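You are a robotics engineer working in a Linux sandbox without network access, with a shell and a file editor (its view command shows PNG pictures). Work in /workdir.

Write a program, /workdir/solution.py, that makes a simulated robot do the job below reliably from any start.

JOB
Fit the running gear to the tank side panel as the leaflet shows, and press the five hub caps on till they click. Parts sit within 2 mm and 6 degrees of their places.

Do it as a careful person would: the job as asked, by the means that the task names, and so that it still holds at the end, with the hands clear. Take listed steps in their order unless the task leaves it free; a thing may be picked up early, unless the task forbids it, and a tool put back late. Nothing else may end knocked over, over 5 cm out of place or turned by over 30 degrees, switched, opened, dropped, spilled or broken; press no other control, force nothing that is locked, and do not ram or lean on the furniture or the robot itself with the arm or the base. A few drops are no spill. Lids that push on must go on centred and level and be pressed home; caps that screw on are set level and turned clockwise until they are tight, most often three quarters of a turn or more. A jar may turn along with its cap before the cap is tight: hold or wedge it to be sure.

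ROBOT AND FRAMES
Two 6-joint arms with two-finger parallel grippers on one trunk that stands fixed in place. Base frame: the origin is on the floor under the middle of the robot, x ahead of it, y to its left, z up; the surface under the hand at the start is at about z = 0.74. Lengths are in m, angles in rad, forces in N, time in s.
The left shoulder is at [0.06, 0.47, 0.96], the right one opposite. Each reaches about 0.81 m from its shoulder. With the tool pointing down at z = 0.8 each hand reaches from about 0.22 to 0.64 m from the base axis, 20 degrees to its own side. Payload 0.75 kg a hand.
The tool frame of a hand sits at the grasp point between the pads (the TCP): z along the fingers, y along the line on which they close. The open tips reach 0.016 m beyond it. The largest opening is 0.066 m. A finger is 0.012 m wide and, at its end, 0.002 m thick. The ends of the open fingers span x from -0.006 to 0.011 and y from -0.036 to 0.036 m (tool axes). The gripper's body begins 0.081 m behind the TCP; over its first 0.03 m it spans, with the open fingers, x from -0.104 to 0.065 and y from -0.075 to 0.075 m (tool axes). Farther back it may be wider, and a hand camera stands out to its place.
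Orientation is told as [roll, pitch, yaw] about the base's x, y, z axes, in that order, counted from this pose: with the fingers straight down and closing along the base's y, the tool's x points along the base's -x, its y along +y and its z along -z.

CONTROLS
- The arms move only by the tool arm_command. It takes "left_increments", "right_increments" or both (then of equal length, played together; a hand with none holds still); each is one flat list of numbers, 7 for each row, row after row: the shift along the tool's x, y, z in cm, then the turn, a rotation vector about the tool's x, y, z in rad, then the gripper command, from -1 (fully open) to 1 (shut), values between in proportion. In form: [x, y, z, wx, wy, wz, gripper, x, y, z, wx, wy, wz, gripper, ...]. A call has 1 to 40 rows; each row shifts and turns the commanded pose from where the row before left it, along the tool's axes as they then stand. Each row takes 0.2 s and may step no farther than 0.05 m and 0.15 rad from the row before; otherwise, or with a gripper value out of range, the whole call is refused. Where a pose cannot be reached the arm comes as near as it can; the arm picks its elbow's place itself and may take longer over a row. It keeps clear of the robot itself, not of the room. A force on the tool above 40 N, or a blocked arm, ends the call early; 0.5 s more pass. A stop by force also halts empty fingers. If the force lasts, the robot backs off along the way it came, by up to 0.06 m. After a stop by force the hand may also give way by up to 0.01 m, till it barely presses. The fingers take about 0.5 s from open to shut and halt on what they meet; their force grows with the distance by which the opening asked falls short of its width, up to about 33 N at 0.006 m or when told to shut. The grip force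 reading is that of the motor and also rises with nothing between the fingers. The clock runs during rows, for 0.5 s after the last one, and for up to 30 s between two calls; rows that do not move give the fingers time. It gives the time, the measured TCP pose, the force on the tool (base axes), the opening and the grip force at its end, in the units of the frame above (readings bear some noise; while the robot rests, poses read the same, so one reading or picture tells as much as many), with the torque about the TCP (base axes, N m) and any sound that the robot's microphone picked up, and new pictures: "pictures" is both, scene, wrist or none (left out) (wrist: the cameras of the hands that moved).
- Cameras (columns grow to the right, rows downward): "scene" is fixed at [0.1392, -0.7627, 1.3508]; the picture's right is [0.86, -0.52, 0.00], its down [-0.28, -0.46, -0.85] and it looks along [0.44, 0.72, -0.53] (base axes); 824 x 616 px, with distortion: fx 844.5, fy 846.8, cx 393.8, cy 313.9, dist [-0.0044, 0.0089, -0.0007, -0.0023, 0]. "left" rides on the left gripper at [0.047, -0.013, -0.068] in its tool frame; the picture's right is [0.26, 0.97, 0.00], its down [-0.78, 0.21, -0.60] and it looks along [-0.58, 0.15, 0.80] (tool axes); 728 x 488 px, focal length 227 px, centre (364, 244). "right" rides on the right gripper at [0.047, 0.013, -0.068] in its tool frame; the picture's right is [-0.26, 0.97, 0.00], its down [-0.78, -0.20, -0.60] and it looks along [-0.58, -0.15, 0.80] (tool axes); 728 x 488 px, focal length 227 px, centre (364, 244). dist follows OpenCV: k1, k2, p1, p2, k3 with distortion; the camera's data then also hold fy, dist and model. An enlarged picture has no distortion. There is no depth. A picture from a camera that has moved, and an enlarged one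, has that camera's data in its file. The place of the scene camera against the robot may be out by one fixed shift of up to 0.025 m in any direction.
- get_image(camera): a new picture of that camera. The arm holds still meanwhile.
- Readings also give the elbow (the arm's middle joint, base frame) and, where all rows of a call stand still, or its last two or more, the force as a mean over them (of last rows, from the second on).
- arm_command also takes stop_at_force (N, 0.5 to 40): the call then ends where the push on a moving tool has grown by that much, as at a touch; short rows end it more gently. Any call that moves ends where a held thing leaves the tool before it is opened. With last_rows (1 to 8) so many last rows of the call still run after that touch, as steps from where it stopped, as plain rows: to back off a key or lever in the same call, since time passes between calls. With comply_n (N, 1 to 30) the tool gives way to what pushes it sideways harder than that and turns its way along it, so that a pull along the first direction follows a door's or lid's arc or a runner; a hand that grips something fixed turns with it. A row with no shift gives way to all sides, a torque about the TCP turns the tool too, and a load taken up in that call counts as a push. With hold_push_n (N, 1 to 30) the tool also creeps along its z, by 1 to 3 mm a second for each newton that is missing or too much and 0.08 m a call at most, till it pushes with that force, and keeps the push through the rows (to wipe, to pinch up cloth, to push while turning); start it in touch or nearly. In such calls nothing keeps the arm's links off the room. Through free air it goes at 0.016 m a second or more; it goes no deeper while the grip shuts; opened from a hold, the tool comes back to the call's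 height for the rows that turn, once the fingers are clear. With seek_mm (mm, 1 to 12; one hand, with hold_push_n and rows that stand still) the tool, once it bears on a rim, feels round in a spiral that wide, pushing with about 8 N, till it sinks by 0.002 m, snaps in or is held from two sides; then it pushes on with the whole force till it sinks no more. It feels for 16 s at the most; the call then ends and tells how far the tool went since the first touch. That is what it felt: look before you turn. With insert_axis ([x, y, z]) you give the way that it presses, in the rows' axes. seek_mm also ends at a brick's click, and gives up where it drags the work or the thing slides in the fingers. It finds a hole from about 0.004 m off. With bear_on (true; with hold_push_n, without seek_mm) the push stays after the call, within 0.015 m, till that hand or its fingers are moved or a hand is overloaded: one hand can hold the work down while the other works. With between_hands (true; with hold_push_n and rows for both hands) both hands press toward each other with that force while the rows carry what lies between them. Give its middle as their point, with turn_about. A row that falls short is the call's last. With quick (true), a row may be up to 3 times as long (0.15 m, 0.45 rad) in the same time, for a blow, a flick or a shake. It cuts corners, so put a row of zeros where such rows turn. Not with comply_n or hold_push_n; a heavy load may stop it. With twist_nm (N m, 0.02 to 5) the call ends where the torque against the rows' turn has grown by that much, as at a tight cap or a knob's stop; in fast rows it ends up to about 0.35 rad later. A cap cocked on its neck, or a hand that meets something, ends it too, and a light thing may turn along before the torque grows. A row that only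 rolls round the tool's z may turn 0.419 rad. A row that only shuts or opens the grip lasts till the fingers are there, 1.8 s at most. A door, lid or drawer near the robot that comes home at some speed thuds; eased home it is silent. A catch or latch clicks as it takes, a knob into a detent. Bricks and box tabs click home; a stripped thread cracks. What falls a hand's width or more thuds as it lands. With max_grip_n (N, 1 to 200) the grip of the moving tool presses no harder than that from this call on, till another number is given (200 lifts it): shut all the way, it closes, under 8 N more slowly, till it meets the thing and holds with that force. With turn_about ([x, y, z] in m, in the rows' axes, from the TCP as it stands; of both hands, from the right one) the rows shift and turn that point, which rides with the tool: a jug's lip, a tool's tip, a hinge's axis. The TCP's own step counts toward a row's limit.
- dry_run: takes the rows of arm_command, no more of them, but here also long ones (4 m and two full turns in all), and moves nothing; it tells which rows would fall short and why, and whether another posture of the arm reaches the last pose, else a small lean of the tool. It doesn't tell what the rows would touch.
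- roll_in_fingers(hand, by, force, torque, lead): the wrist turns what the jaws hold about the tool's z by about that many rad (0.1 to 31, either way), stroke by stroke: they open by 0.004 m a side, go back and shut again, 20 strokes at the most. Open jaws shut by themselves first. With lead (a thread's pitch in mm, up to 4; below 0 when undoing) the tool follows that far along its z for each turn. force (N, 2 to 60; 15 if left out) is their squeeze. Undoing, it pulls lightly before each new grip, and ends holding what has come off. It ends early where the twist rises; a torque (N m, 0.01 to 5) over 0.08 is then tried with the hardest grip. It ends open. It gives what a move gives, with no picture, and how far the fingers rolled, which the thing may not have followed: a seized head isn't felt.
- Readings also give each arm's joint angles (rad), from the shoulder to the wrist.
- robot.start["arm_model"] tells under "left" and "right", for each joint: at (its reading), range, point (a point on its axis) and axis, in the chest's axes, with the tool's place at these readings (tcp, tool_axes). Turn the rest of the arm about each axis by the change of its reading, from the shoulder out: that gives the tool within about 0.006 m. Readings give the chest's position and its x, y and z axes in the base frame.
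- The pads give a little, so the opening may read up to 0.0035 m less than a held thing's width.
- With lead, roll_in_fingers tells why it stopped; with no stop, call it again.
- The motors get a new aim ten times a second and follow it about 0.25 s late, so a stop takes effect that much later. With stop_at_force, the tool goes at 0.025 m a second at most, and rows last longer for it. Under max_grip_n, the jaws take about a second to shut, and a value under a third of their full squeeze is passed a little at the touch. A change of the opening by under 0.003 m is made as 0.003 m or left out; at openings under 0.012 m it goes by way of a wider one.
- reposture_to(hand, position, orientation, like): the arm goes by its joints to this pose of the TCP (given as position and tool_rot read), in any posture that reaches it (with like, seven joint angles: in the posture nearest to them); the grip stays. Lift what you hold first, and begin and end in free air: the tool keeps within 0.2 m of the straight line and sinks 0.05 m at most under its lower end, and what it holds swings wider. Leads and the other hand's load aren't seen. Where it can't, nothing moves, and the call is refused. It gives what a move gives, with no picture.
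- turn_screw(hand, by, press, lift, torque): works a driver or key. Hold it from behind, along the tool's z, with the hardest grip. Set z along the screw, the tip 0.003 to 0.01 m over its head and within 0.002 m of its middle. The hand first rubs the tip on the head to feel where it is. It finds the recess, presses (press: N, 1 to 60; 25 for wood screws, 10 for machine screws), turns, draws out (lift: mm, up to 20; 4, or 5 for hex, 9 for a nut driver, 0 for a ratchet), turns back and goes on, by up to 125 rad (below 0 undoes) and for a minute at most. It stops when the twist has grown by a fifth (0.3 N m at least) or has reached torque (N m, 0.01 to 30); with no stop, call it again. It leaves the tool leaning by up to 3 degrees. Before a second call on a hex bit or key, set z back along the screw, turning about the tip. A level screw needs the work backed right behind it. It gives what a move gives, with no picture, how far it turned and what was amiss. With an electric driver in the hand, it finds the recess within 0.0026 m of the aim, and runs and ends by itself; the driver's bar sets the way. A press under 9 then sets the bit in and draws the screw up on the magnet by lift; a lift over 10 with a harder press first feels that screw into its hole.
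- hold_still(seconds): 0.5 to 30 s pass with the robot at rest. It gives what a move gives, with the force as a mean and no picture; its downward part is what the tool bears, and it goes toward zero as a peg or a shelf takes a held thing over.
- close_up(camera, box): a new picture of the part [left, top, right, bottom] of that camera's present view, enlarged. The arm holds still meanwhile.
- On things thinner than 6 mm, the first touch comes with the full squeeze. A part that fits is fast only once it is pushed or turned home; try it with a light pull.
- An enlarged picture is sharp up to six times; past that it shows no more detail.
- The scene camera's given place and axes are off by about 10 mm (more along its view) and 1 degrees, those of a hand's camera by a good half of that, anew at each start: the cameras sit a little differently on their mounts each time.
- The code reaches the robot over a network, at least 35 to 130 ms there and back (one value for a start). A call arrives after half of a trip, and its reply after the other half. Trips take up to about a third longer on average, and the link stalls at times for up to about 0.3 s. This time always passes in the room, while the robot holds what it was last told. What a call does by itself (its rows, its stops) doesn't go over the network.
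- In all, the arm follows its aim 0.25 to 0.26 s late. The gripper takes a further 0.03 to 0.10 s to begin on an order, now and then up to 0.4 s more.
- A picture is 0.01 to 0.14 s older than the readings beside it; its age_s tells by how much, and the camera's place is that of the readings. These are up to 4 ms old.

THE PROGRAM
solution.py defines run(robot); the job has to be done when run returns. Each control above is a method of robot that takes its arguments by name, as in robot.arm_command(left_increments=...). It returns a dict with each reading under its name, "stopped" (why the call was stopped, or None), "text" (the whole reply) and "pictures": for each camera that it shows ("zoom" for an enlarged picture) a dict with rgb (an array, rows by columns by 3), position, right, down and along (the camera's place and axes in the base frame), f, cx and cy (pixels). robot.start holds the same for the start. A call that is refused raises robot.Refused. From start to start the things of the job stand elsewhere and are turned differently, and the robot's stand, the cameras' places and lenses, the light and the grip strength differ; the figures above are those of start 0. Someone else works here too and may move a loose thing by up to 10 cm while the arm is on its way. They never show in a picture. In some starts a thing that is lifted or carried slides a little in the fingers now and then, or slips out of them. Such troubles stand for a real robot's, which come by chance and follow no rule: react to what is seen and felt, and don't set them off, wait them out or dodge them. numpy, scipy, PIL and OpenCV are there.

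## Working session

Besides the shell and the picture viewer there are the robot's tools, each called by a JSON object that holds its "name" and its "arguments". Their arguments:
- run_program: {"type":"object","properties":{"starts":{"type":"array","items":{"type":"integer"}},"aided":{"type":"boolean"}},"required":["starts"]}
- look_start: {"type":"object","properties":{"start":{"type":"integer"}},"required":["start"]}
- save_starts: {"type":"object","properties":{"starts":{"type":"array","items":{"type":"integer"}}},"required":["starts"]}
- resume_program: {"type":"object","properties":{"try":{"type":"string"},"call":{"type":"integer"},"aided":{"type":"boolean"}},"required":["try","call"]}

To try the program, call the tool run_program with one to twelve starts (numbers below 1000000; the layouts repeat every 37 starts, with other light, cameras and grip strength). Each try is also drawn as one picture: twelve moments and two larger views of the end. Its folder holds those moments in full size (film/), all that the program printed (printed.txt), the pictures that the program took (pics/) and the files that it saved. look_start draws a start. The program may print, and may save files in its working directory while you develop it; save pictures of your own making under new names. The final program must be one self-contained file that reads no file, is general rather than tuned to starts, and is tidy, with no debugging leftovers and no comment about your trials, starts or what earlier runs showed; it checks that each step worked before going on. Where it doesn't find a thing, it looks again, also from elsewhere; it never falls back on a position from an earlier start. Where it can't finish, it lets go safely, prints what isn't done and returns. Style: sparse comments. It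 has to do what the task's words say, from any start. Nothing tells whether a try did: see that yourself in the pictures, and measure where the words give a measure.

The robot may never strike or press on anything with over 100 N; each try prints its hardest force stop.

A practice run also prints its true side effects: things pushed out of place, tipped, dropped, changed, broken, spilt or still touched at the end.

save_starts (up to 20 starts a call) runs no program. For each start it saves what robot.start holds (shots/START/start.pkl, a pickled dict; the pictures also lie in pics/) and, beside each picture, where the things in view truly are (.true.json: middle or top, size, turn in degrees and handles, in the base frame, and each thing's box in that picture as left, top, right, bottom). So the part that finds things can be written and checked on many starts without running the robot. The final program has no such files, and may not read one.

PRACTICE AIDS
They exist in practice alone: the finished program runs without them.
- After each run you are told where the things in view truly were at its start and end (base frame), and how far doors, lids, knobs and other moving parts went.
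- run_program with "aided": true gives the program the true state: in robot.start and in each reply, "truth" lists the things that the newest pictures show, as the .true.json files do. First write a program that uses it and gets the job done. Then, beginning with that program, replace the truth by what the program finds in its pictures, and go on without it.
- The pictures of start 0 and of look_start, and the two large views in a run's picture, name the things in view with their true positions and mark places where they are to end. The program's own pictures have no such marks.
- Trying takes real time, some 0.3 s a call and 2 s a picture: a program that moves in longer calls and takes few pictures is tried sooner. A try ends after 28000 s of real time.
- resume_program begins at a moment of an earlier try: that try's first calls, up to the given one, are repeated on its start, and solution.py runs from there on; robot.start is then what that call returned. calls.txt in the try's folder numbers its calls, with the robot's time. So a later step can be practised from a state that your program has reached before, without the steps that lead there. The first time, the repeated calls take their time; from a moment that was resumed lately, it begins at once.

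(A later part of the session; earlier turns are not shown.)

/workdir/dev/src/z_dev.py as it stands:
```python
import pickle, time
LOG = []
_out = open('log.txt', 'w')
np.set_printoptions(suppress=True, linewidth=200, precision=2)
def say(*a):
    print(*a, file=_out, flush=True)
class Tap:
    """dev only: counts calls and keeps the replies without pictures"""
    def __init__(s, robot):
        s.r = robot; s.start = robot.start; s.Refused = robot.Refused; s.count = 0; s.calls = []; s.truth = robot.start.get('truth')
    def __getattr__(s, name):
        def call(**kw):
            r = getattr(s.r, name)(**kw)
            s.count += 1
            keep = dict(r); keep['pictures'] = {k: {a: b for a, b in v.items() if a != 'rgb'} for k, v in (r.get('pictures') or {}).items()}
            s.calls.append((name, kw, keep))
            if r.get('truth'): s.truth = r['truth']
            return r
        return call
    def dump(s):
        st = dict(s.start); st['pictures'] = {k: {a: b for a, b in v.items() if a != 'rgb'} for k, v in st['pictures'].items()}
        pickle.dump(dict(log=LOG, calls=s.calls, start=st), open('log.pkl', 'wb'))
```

```bash
cd /workdir; ls -la dev dev/src; cat dev/build.sh; cat dev/src/a_core.py
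```

```text
dev:
total 163560
drwxr-xr-x 3 agent agent      4096 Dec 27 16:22 .
drwxr-xr-x 7 agent agent      4096 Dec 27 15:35 ..
-rw-r--r-- 1 agent agent      1614 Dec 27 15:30 base.py
-rwxr-xr-x 1 agent agent       251 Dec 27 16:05 build.sh
-rwxr-xr-x 1 agent agent       150 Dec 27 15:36 cat.sh
-rw-r--r-- 1 agent agent      1456 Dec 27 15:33 collect1.py
-rw-r--r-- 1 agent agent      1718 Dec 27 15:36 collect2.py
-rw-r--r-- 1 agent agent      1813 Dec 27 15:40 collect3.py
-rw-r--r-- 1 agent agent      2260 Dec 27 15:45 fit.py
-rw-r--r-- 1 agent agent       975 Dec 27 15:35 kin.py
-rw-r--r-- 1 agent agent      1272 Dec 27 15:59 lay.py
-rw-r--r-- 1 agent agent      1847 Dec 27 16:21 ld.py
-rw-r--r-- 1 agent agent       605 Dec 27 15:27 mont.py
-rw-r--r-- 1 agent agent      2682 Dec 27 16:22 mounts.pkl
drwxr-xr-x 2 agent agent      4096 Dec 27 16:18 src
-rw-r--r-- 1 agent agent       592 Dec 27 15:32 t1.py
-rw-r--r-- 1 agent agent      1535 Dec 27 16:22 t10.py
-rw-r--r-- 1 agent agent       643 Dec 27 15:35 t2.py
-rw-r--r-- 1 agent agent      2119 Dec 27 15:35 t3.py
-rw-r--r-- 1 agent agent      1980 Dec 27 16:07 t4.py
-rw-r--r-- 1 agent agent      2306 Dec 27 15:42 t5.py
-rw-r--r-- 1 agent agent      2404 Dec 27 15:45 t6.py
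-rw-r--r-- 1 agent agent      2853 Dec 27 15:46 t7.py
-rw-r--r-- 1 agent agent       830 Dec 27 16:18 t8.py
-rw-r--r-- 1 agent agent      1860 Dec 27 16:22 t9.py
-rw-r--r-- 1 agent agent       834 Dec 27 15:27 tab.py
-rw-r--r-- 1 agent agent 167370146 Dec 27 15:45 views.pkl
-rw-r--r-- 1 agent agent      4641 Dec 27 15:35 vis.py

dev/src:
total 64
drwxr-xr-x 2 agent agent 4096 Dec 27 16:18 .
drwxr-xr-x 3 agent agent 4096 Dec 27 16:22 ..
-rw-r--r-- 1 agent agent 4814 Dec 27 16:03 a_core.py
-rw-r--r-- 1 agent agent 7665 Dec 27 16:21 b_grid.py
-rw-r--r-- 1 agent agent 9569 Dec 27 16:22 c_shapes.py
-rw-r--r-- 1 agent agent 8567 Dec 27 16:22 e_arm.py
-rw-r--r-- 1 agent agent 4053 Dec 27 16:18 f_bench.py
-rw-r--r-- 1 agent agent 1926 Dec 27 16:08 x_test1.py
-rw-r--r-- 1 agent agent 2519 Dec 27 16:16 x_test2.py
-rw-r--r-- 1 agent agent 1041 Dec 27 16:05 z_dev.py
#!/bin/bash
# dev build: build.sh main.py  (keeps #D lines);  final build: build.sh final
cd /workdir/dev/src
if [ "$1" = final ]; then cat [a-h]_*.py | grep -v '#D$' > /workdir/solution.py
else cat [a-h]_*.py z_dev.py "$@" > /workdir/solution.py; fi
"""Fits the running gear to the tank side panel and presses the hub caps on.

Everything is reckoned in the frame of the cutting mat, whose grid tells the hand cameras where they are.
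"""
import itertools

import cv2
import numpy as np
from scipy import ndimage
from scipy.spatial.transform import Rotation

MM = 1e-3
UP = np.array([0.0, 0.0, 1.0])
TABLE_HEIGHT = 0.74
BOARD_THICKNESS = 0.008
BOARD_HALF = np.array([0.15, 0.40])
MAJOR, MINOR = 0.05, 0.01


class Setback(Exception):
    """A step did not work out; it may be tried again."""


# ---------------------------------------------------------------- geometry

def norm(v):
    return np.linalg.norm(v, axis=-1)


def unit(v):
    return v / np.maximum(norm(v), 1e-12)[..., None]


def expm(v):
    return Rotation.from_rotvec(v).as_matrix()


def logm(R):
    return Rotation.from_matrix(R).as_rotvec()


def orthonormal(columns):
    u, _, vt = np.linalg.svd(np.array(columns, float).T)
    return u @ vt


def pose(R=np.eye(3), p=(0, 0, 0)):
    T = np.zeros(np.broadcast_shapes(np.shape(R)[:-2], np.shape(p)[:-1]) + (4, 4))
    T[..., :3, :3], T[..., :3, 3], T[..., 3, 3] = R, p, 1
    return T


def turn(axis, angle):
    """Pose turned about the x, y or z axis (0, 1, 2)."""
    i, j = (axis + 1) % 3, (axis + 2) % 3
    T = np.tile(np.eye(4), np.shape(angle) + (1, 1))
    T[..., i, i] = T[..., j, j] = np.cos(angle)
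    T[..., j, i] = np.sin(angle)
    T[..., i, j] = -T[..., j, i]
    return T


def apply(T, points):
    return points @ np.swapaxes(T[..., :3, :3], -1, -2) + (T[..., None, :3, 3] if T.ndim > 2 else T[:3, 3])


def shifted(T, by):
    return pose(p=by) @ T


def difference(A, B):
    """Shift and turn that lead from pose A to pose B."""
    return np.concatenate([B[..., :3, 3] - A[..., :3, 3], logm(B[..., :3, :3] @ np.swapaxes(A[..., :3, :3], -1, -2))], -1)


def swing(a, b):
    """Smallest rotation that takes direction a to direction b."""
    across = np.cross(a, b)
    return expm(unit(across + [1e-12, 0, 0]) * np.arctan2(norm(across), a @ b))


def angle_between(a, b):
    return np.arccos(np.clip((a * b).sum(-1), -1, 1))


def leaning(azimuth, lean):
    """Tool pointing down, its fingers leaning out toward the azimuth."""
    return turn(2, azimuth) @ turn(1, np.pi - np.asarray(lean))


class Chain:
    """Waist, shoulder, elbow and a spherical wrist; all angles are zero with the arm straight up."""
    USED = [0, 1, 3, 4, 5, 6]
    AXES = [2, 1, 1, 2, 1, 2]

    def __init__(self, model, chest):
        points = np.array(model['point'])[self.USED] + chest
        tcp = pose(orthonormal(model['tool_axes']), np.array(model['tcp']) + chest)
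        self.shoulder = points[1]
        self.links = norm(np.diff([points[1], points[2], points[4], tcp[:3, 3]], axis=0))
        home = self.solve(tcp)
        self.sign = np.sign((self.joints(home)[2] * np.array(model['axis'])[self.USED]).sum(1))
        self.zero = home - self.sign * np.array(model['at'])[self.USED]

    def from_readings(self, angles):
        return self.zero + self.sign * np.array(angles)[self.USED]

    def joints(self, q):
        """Tool pose, and each joint's place and axis."""
        upper, fore, hand = self.links
        T, places, axes = pose(p=self.shoulder), [], []
        for j, (axis, link) in enumerate(zip(self.AXES, (0, upper, fore, 0, 0, hand))):
            T = T @ turn(axis, q[..., j])
            places.append(T[..., :3, 3])
            axes.append(T[..., :3, axis])
            T = T @ pose(p=(0, 0, link))
        return T, np.stack(places, -2), np.stack(axes, -2)

    def tool(self, q):
        return self.joints(q)[0]

    def solve(self, T):
        upper, fore, hand = self.links
        w = T[..., :3, 3] - hand * T[..., :3, 2] - self.shoulder
        waist = np.arctan2(w[..., 1], w[..., 0])
        elbow = np.arccos(np.clip(((w * w).sum(-1) - upper ** 2 - fore ** 2) / (2 * upper * fore), -1, 1))
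        lift = np.arctan2(norm(w[..., :2]), w[..., 2]) - np.arctan2(fore * np.sin(elbow), upper + fore * np.cos(elbow))
        M = turn(1, -lift - elbow) @ turn(2, -waist) @ T
        return np.stack([waist, lift, elbow, np.arctan2(M[..., 1, 2], M[..., 0, 2]),
                         np.arccos(np.clip(M[..., 2, 2], -1, 1)), np.arctan2(M[..., 2, 1], -M[..., 2, 0])], -1)

    def torques(self, q, point, force):
        _, places, axes = self.joints(q)
        return (np.cross(point[..., None, :] - places, force) * axes).sum(-1)

    def load(self, q):
        """How much of the arm's own weight bears on each joint."""
        T, places, _ = self.joints(q)
        ends = [places[..., 1, :], places[..., 2, :], places[..., 4, :], T[..., :3, 3]]
        return sum(self.torques(q, (a + b) / 2, -UP) * (np.arange(6) < count)
                   for a, b, count in zip(ends, ends[1:], (2, 3, 6)))
```

```bash
cd /workdir; cat dev/src/b_grid.py dev/src/c_shapes.py
```

```text
# ---------------------------------------------------------------- cameras and the mat's grid

class View:
    """A picture with the pose of its camera."""

    def __init__(self, picture, T):
        self.rgb, self.f, self.T = picture['rgb'], picture['f'], T
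        self.centre = np.array([picture['cx'], picture['cy']]) - 0.5
        self.size = np.array(self.rgb.shape[1::-1])
        self.fixed = False
        self.hidden = np.pad(np.zeros(self.size[::-1] - 8, np.uint8), 4, constant_values=255)
        self.smooth = cv2.GaussianBlur(self.rgb.astype(np.float32), (0, 0), 0.8)
        self.blurred = {}

    @property
    def eye(self):
        return self.T[:3, 3]

    def depth(self, points):
        return (points - self.eye) @ self.T[:3, 2]

    def pixels(self, points):
        q = (points - self.eye) @ self.T[:3, :3]
        return q[..., :2] / np.maximum(q[..., 2:], 1e-4) * self.f + self.centre

    def rays(self, uv):
        return np.concatenate([(uv - self.centre) / self.f, np.ones(uv.shape[:-1] + (1,))], -1)

    def shows(self, uv):
        return sample(self.hidden, uv, 255) == 0

    def tones(self, sigma):
        if sigma not in self.blurred:
            self.blurred[sigma] = np.log(cv2.GaussianBlur(self.rgb.astype(np.float32), (0, 0), sigma) + 20)
        return self.blurred[sigma]


def sample(image, uv, outside=0):
    flat = np.clip(uv, -1e4, 1e4).astype(np.float32).reshape(-1, uv.shape[-2], 2)
    values = cv2.remap(image, flat, None, cv2.INTER_LINEAR, borderValue=(outside,) * 4)
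    return values.reshape(uv.shape[:-1] + image.shape[2:])


def blue_mask(rgb):
    r, g, b = cv2.split(cv2.GaussianBlur(rgb, (0, 0), 1.2).astype(np.float32))
    return (b > 1.25 * r + 6) & (b > 1.08 * g) & (g > 1.12 * r) & (b > 45)


def grid_marks(view):
    """Points on the mat's light lines: their rays, the planes through their lines, and their strengths."""
    mat = cv2.morphologyEx(blue_mask(view.rgb).astype(np.uint8), cv2.MORPH_CLOSE, np.ones((3, 3), np.uint8))
    mat = cv2.erode(mat, np.ones((9, 9), np.uint8), borderValue=0) > 0
    grey = np.log(view.rgb.astype(np.float32) @ np.float32([0.5, 0.4, 0.1]) + 8)
    gx, gy, xx, xy, yy = (ndimage.gaussian_filter(grey, 1.2, order=order)
                          for order in ((0, 1), (1, 0), (0, 2), (1, 1), (2, 0)))
    power = np.maximum(np.hypot((xx - yy) / 2, xy) - (xx + yy) / 2, 0) * mat
    angle = np.arctan2(cv2.GaussianBlur(-2 * power * xy, (0, 0), 3), cv2.GaussianBlur(power * (yy - xx), (0, 0), 3)) / 2
    nx, ny = np.cos(angle), np.sin(angle)
    bend = -(xx * nx * nx + 2 * xy * nx * ny + yy * ny * ny)
    offset = (gx * nx + gy * ny) / np.maximum(bend, 1e-6)
    y, x = np.nonzero(mat & (bend > 0.003) & (np.abs(offset) * np.maximum(np.abs(nx), np.abs(ny)) <= 0.55))
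    if len(x) < 150:
        return None
    best = np.argsort(-bend[y, x])[:7000]
    at = y[best], x[best]
    rays = view.rays(np.c_[at[1] + nx[at] * offset[at], at[0] + ny[at] * offset[at]])
    planes = unit(np.cross(rays, np.c_[-ny[at], nx[at], 0 * nx[at]]))
    return rays, planes, np.minimum(bend[at] / np.percentile(bend[at], 90), 1.3)


def sort_marks(marks, R):
    """Keeps the marks that run along a grid direction and tells the axis that each lies across."""
    rays, planes, strength = marks
    tilt = np.abs(planes @ R.T)[:, :2]
    good = (tilt.min(1) < 0.12) & (unit(rays) @ R[2] < -0.2)
    return rays[good], tilt.argmax(1)[good], strength[good]


def level_on_grid(marks, R):
    _, planes, strength = marks
    for scale in (0.15, 0.1, 0.07, 0.05, 0.04, 0.03, 0.03, 0.02, 0.02):
        normals = planes @ R.T
        along = np.eye(3)[np.abs(normals[:, :2]).argmin(1)]
        error, J = (normals * along).sum(1), np.cross(normals, along)
        JW = J.T * (strength / (1 + (error / scale) ** 2)) ** 2
        R = expm(-np.linalg.solve(JW @ J + 1e-3 * np.eye(3), JW @ error)) @ R
    return R


def place_on_grid(marks, R, guess):
    """The camera's place that suits the grid's spacing and lies nearest to the guess."""
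    rays, across, strength = sort_marks(marks, R)
    d = rays @ R.T
    slope = d[np.arange(len(d)), across] / -d[:, 2]
    weight = strength ** 2 / (1 + (norm(d[:, :2]) / d[:, 2] / 2) ** 4)
    step = MAJOR / 100
    comb = sum(share * np.exp(-0.5 * (off_line(np.arange(100) * step, period) / max(0.8 * MM, 0.006 * guess[2])) ** 2)
               for period, share in ((MAJOR, 1), (MINOR, 0.3)))
    comb = np.conj(np.fft.rfft(comb - comb.mean()))
    best = (-np.inf, guess)
    for height in np.arange(max(guess[2] - 0.03, 0.015), guess[2] + 0.03, 0.003 * guess[2]):
        score, place = 0, np.r_[guess[:2], height]
        for axis in (0, 1):
            mine = across == axis
            counts = np.bincount(np.rint((guess[axis] + height * slope[mine]) / step).astype(int) % 100, weight[mine], 100)
            match = np.fft.irfft(np.fft.rfft(counts) * comb, 100)
            score += match.max() / np.sqrt(counts.sum() + 1e-9)
            place[axis] -= off_line(match.argmax() * step, MAJOR)
        best = max(best, (score, place), key=lambda pair: pair[0])
    return best[1]


def off_line(x, period):
    return (x + period / 2) % period - period / 2


def fit_grid(marks, f, guess):
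    """Refines a camera pose. Gives None unless the marks then lie on the grid, the strongest on its major lines."""
    rays, across, strength = sort_marks(marks, guess[:3, :3])
    if min((across == 0).sum(), (across == 1).sum()) < 40:
        return None
    rows, T = np.arange(len(rays)), guess
    prior = np.diag(np.repeat([0.05 / MM, 10.0], 3) ** 2)
    for period, scale in [(MAJOR, s) for s in (6, 4, 3, 2, 1.5, 1)] + [(MINOR, s) for s in (1, 0.7, 0.5, 0.4, 0.4)]:
        d = rays @ T[:3, :3].T
        reach = -T[2, 3] / d[:, 2]
        G = np.eye(3)[across]
        G[:, 2] = -d[rows, across] / d[:, 2]
        pixel = norm((G @ T[:3, :3])[:, :2]) * reach / f
        error = off_line((T[:3, 3] + d * reach[:, None])[rows, across], period) / pixel
        J = np.c_[G, np.cross(d, G) * reach[:, None]] / pixel[:, None]
        JW = J.T * (strength ** (2 if period == MAJOR else 1) / (1 + (error / scale) ** 2) ** 2 * (period / pixel > 4 * scale))
        step = -np.linalg.solve(JW @ J + prior, JW @ error + prior @ difference(guess, T))
        T = pose(expm(step[3:]) @ T[:3, :3], T[:3, 3] + step[:3])
    near = np.abs(error) < 0.8
    line = np.rint((T[:3, 3] + d * reach[:, None])[rows, across] / MINOR) % 5
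    for axis in (0, 1):
        mine = across == axis
        weights = [strength[mine & near & (line == i)] for i in range(5)]
        if np.argmax([w.sum() / (len(w) + 10) for w in weights]) or np.average(near[mine], weights=strength[mine] ** 2) < 0.85:
            return None
    return T


def localise(view, doubt):
    """Corrects the view's pose by the grid; the doubt is how far off its place may be."""
    marks, guess = grid_marks(view), view.T
    if marks is None:
        return

    def starts():
        yield guess
        yield pose(guess[:3, :3], place_on_grid(marks, guess[:3, :3], guess[:3, 3]))
        for nudge in [(0, 0, 0), (0, 0, 0.12), (0, 0, -0.12), *itertools.product((0.08, -0.08), (0.08, -0.08), (0,))]:
            R = level_on_grid(marks, expm(nudge) @ guess[:3, :3])
            yield pose(R, place_on_grid(marks, R, guess[:3, 3]))

    for start in starts():
        T = fit_grid(marks, view.f, start)
        if T is None:
            continue
        T[:2, 3] = guess[:2, 3] + off_line(T[:2, 3] - guess[:2, 3], MAJOR)
        if norm(T[:3, 3] - guess[:3, 3]) < doubt and norm(difference(guess, T)[3:]) < 6 * doubt:
            view.T, view.fixed = T, True
            return


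# ---------------------------------------------------------------- shapes, and fitting them to edges in pictures

class Round:
    """A body of revolution, in mm.

    Each ring is (radius, height, slopes of the two faces that meet there, weight), each wall (radius, from, to).
    """

    def __init__(self, name, radius, height, rings, walls):
        self.name, self.radius, self.height = name, radius * MM, height * MM
        samples = []
        for r, z, low, high, weight in rings:
            count = 48 if r > 7 else 24
            samples += [(r * MM, z * MM, np.radians(low), np.radians(high), (i + 0.5) * 2 * np.pi / count, 0, weight)
                        for i in range(count)]
        for (r, z0, z1), side in itertools.product(walls, (1, -1)):
            samples += [(r * MM, z * MM, 0, 0, 0, side, 1) for z in np.linspace(z0, z1, 10)[1:-1]]
        *self.samples, self.weights = np.array(samples).T

    def outline(self, foot, axis, eye):
        """Edge points, their directions and whether they face the eye, for many poses at once."""
        r, z, low, high, angle, side = self.samples
        rise = ((eye - foot) * axis).sum(1, keepdims=True)
        out = eye - foot - rise * axis + 1e-9
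        far = norm(out)[:, None]
        axes = np.stack([out / far, np.cross(axis, out / far), axis], 1)
        angle = np.where(side == 0, angle, side * np.arccos(np.minimum(r / far, 1)))
        cos, sin = np.cos(angle), np.sin(angle)
        facing = np.maximum(*(np.cos(s) * (far * cos - r) + np.sin(s) * (rise - z) for s in (low, high)))
        points = foot[:, None] + np.stack([r * cos, r * sin, z + 0 * cos], -1) @ axes
        along = np.where((side == 0)[:, None], np.stack([-sin, cos, 0 * cos], -1), UP) @ axes
        return points, along, np.where(side == 0, facing > 0, far > r)


def wheel(name, radius, height, face, groove):
    rings = [(r, height, 90, 90, 1) for r in (4.5, 8.0, *face, radius - 0.75)]
    rings += [(radius, height - 0.8, 0, 45, 1), (radius, 0.8, 0, 0, 0.5)] + [(radius, z, 0, 0, 0.5) for z in groove]
    return Round(name, radius, height, rings, [(radius, 0.8, groove[0]), (radius, groove[1], height - 0.8)])


COVER = Round('final drive cover', 17, 10, [(4.5, 10, 90, 90, 1), (16.85, 9.85, 0, 90, 1), (17, 0.3, 0, 0, 1)], [(17, 0.3, 9.7)])
DRIVE = wheel('drive wheel', 20, 20, (16.0, 17.0), (7.4, 12.6))
IDLER = wheel('idler wheel', 15.5, 20, (12.5,), (7.4, 12.6))
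RUBBER = wheel('rubber-tyred wheel', 26, 22, (20.5, 21.5), (8.2, 13.8))
STEEL = wheel('steel-rimmed wheel', 25, 22, (21.6, 22.7), (8.2, 13.8))
CAP = Round('hub cap', 8, 12, [(8, 8.8, 0, 55, 1), (8, 6, 0, 0, 0.3), (7.9, 0.2, -90, 0, 1), (2.5, 0, -90, -90, 1)], [(8, 0.2, 8.8)])


class Part:
    def __init__(self, kind, foot, axis=UP):
        self.kind, self.foot, self.axis = kind, np.array(foot, float), np.array(axis, float)

    @property
    def middle(self):
        return self.foot + self.axis * self.kind.height / 2

    @property
    def tilt(self):
        return angle_between(self.axis, UP)

    @property
    def lowest(self):
        return self.middle[2] - self.kind.height / 2 * abs(self.axis[2]) - self.kind.radius * np.sin(self.tilt)

    def moved(self, T):
        return Part(self.kind, apply(T, self.foot), T[:3, :3] @ self.axis)

    def rim(self):
        angle = np.arange(16) * np.pi / 8
        ring = self.foot + self.kind.radius * np.c_[np.cos(angle), np.sin(angle), 0 * angle] @ swing(UP, self.axis).T
        return np.r_[ring, ring + self.kind.height * self.axis]

    def distance(self, points):
        d = points - self.middle
        along = d @ self.axis
        return outside(np.sqrt(np.maximum((d * d).sum(-1) - along ** 2, 0)) - self.kind.radius,
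                       np.abs(along) - self.kind.height / 2)


def outside(*gaps):
    """Distance from a solid, given how far a point lies beyond each of its faces."""
    gaps = np.array(gaps)
    return np.sqrt((np.maximum(gaps, 0) ** 2).sum(0)) + np.minimum(gaps.max(0), 0)


OPENING = 0.066
TIP = 0.016
# tool z, the finger's two sides in tool x, its thickness
FINGER = np.array([(16, -1.5, 8.5, 2), (-28, -17, 18, 22), (-46, -24, 34, 30), (-81, -22, 24, 30)]) * MM


def finger_points(opening, side, levels):
    back, front, thick = (np.interp(-levels, -FINGER[:, 0], column) for column in FINGER.T[1:])
    return np.concatenate([np.c_[x, side * (opening / 2 + y), levels]
                           for x in (back, (back + front) / 2, front) for y in (0 * thick, thick)])


def hand_points(opening, camera):
    """Points on a hand, and the room that each should have."""
    levels = np.array([16, 10, 3, -5, -15, -26, -38, -50, -65]) * MM
    fingers = np.concatenate([finger_points(opening, side, levels) for side in (1, -1)])
    rail = list(itertools.product((-0.03, 0.03), np.linspace(-0.075, 0.075, 7), (-0.081,)))
    housing = [(x, y, z) for x, z in ((-0.118, -0.123), (-0.106, -0.097), (-0.085, -0.106), (-0.06, -0.117))
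               for y in (-0.03, -0.01, 0.01, 0.03)]
    body = np.r_[rail, housing]
    points = np.r_[fingers, body, [camera + (0.005, 0, -0.007)]]
    return points, np.r_[0.5 * MM + 0.08 * (TIP - fingers[:, 2]), np.full(len(body), 8 * MM), 18 * MM]


def candidates(start, x):
    """Poses near a start: x holds shifts of the middle, and two tips of the axis."""
    axis = unit(start.axis + x[:, 3:] @ swing(UP, start.axis).T[:2])
    return start.middle + x[:, :3] - axis * start.kind.height / 2, axis


def traced(view, kind, foot, axis):
    points, along, facing = kind.outline(foot, axis, view.eye)
    uv = view.pixels(points)
    return uv, unit(view.pixels(points + 1e-4 * along) - uv)[..., ::-1] * (1, -1), kind.weights * (facing & view.shows(uv))


def edge_score(views, kind, foot, axis, blur):
    total = 0
    for view in views:
        sigma = 2 ** (np.rint(2 * np.log2(max(blur * view.f / view.depth(foot[0]), 0.7))) / 2)
        uv, normal, weight = traced(view, kind, foot, axis)
        step = sample(view.tones(sigma), uv + sigma * normal) - sample(view.tones(sigma), uv - sigma * normal)
        step = norm((step * (weight > 0)[..., None]).reshape(len(foot), -1, 2, 3).mean(2))
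        total = total + ((step / (step + 0.35) - 0.2) * weight.reshape(len(foot), -1, 2).mean(2)).sum(1)
    return total / kind.weights.sum()


def search(views, start, doubt, rng):
    """Finds the pose whose outline lies best on edges, narrowing a cloud of guesses."""
    mean, cover = np.zeros(5), np.diag(doubt ** 2)
    for blur in np.array([1.0, 1.0, 0.7, 0.7, 0.5, 0.5, 0.35, 0.35, 0.25]) * MM:
        x = np.r_[mean[None], mean + rng.standard_normal((149, 5)) @ np.linalg.cholesky(cover).T]
        score = edge_score(views, start.kind, *candidates(start, x), blur) - 0.002 * ((x / doubt) ** 2).sum(1)
        best = x[np.argsort(-score)[:16]]
        mean, cover = best[:6].mean(0), 0.25 * cover + 1.1 * np.cov(best.T)
    return mean


def polish(views, start, doubt, x):
    """Pulls the outline onto the nearest edges; also tells what share of it has found one."""
    offsets = np.arange(-6, 6.1, 0.5)
    nudge = np.array([1e-5, 1e-5, 1e-5, 1e-3, 1e-3])
    for window in (2.5, 2.0, 1.5, 1.2, 1.0):
        A, b, found, seen = np.diag(doubt ** -2.0), -x / doubt ** 2, 0, 1e-9
        for view in views:
            uv, normal, weight = traced(view, start.kind, *candidates(start, x + np.r_[np.zeros((1, 5)), np.diag(nudge)]))
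            n, weight = normal[0], weight[0]
            line = uv[0, :, None] + offsets[:, None] * n[:, None]
            colours = sum(sample(view.smooth, line + aside * n[:, None, ::-1] * (1, -1)) for aside in (-1.5, 0, 1.5)) / 3
            slope = norm(colours[:, 2:] - colours[:, :-2])
            rows = np.arange(len(slope))
            peaks = (slope[:, 1:-1] >= slope[:, :-2]) & (slope[:, 1:-1] > slope[:, 2:])
            i = 1 + np.argmax(peaks * np.sqrt(slope[:, 1:-1]) * np.exp(-0.5 * (offsets[2:-2] / window) ** 2), 1)
            before, peak, after = slope[rows, i - 1], slope[rows, i], slope[rows, i + 1]
            error = offsets[i + 1] + 0.25 * (after - before) / np.maximum(2 * peak - before - after, 1e-3)
            firm = peak ** 2 / (peak ** 2 + 9) * peaks[rows, i - 1]
            J = (((uv[1:] - uv[0]) * n).sum(-1) / nudge[:, None]).T
            JW = J.T * (0.3 * weight * firm / (1 + (1.5 * error / window) ** 2) ** 2)
            A, b = A + JW @ J, b + JW @ error
            found, seen = found + (weight * firm * (np.abs(error) < 1.2)).sum(), seen + weight.sum()
        x = x + np.linalg.solve(A, b)
    return x, found / max(seen, 0.25 * start.kind.weights.sum())


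def fit(views, starts, doubt, tries=2):
    """The best pose near any of the starts, and the share of its outline that the pictures bear out."""
    rng, results = np.random.default_rng(0), []
    for start in starts:
        for _ in range(tries):
            x, share = polish(views, start, doubt, search(views, start, doubt, rng))
            foot, axis = candidates(start, x[None])
            score = edge_score(views, start.kind, foot, axis, 0.2 * MM)[0] - 0.002 * ((x / doubt) ** 2).sum()
            results.append((score, Part(start.kind, foot[0], axis[0]), share))
    return max(results, key=lambda result: result[0])[1:]


def hide(view, points, margin):
    uv = view.pixels(points[view.depth(points) > 0.004])
    if len(uv) > 2:
        hull = cv2.convexHull(np.clip(uv, -2e4, 2e4).astype(np.int32))
        cv2.fillConvexPoly(view.hidden, hull, 255)
        cv2.polylines(view.hidden, [hull], True, 255, max(1, int(2 * margin * view.f / 0.09)))
```

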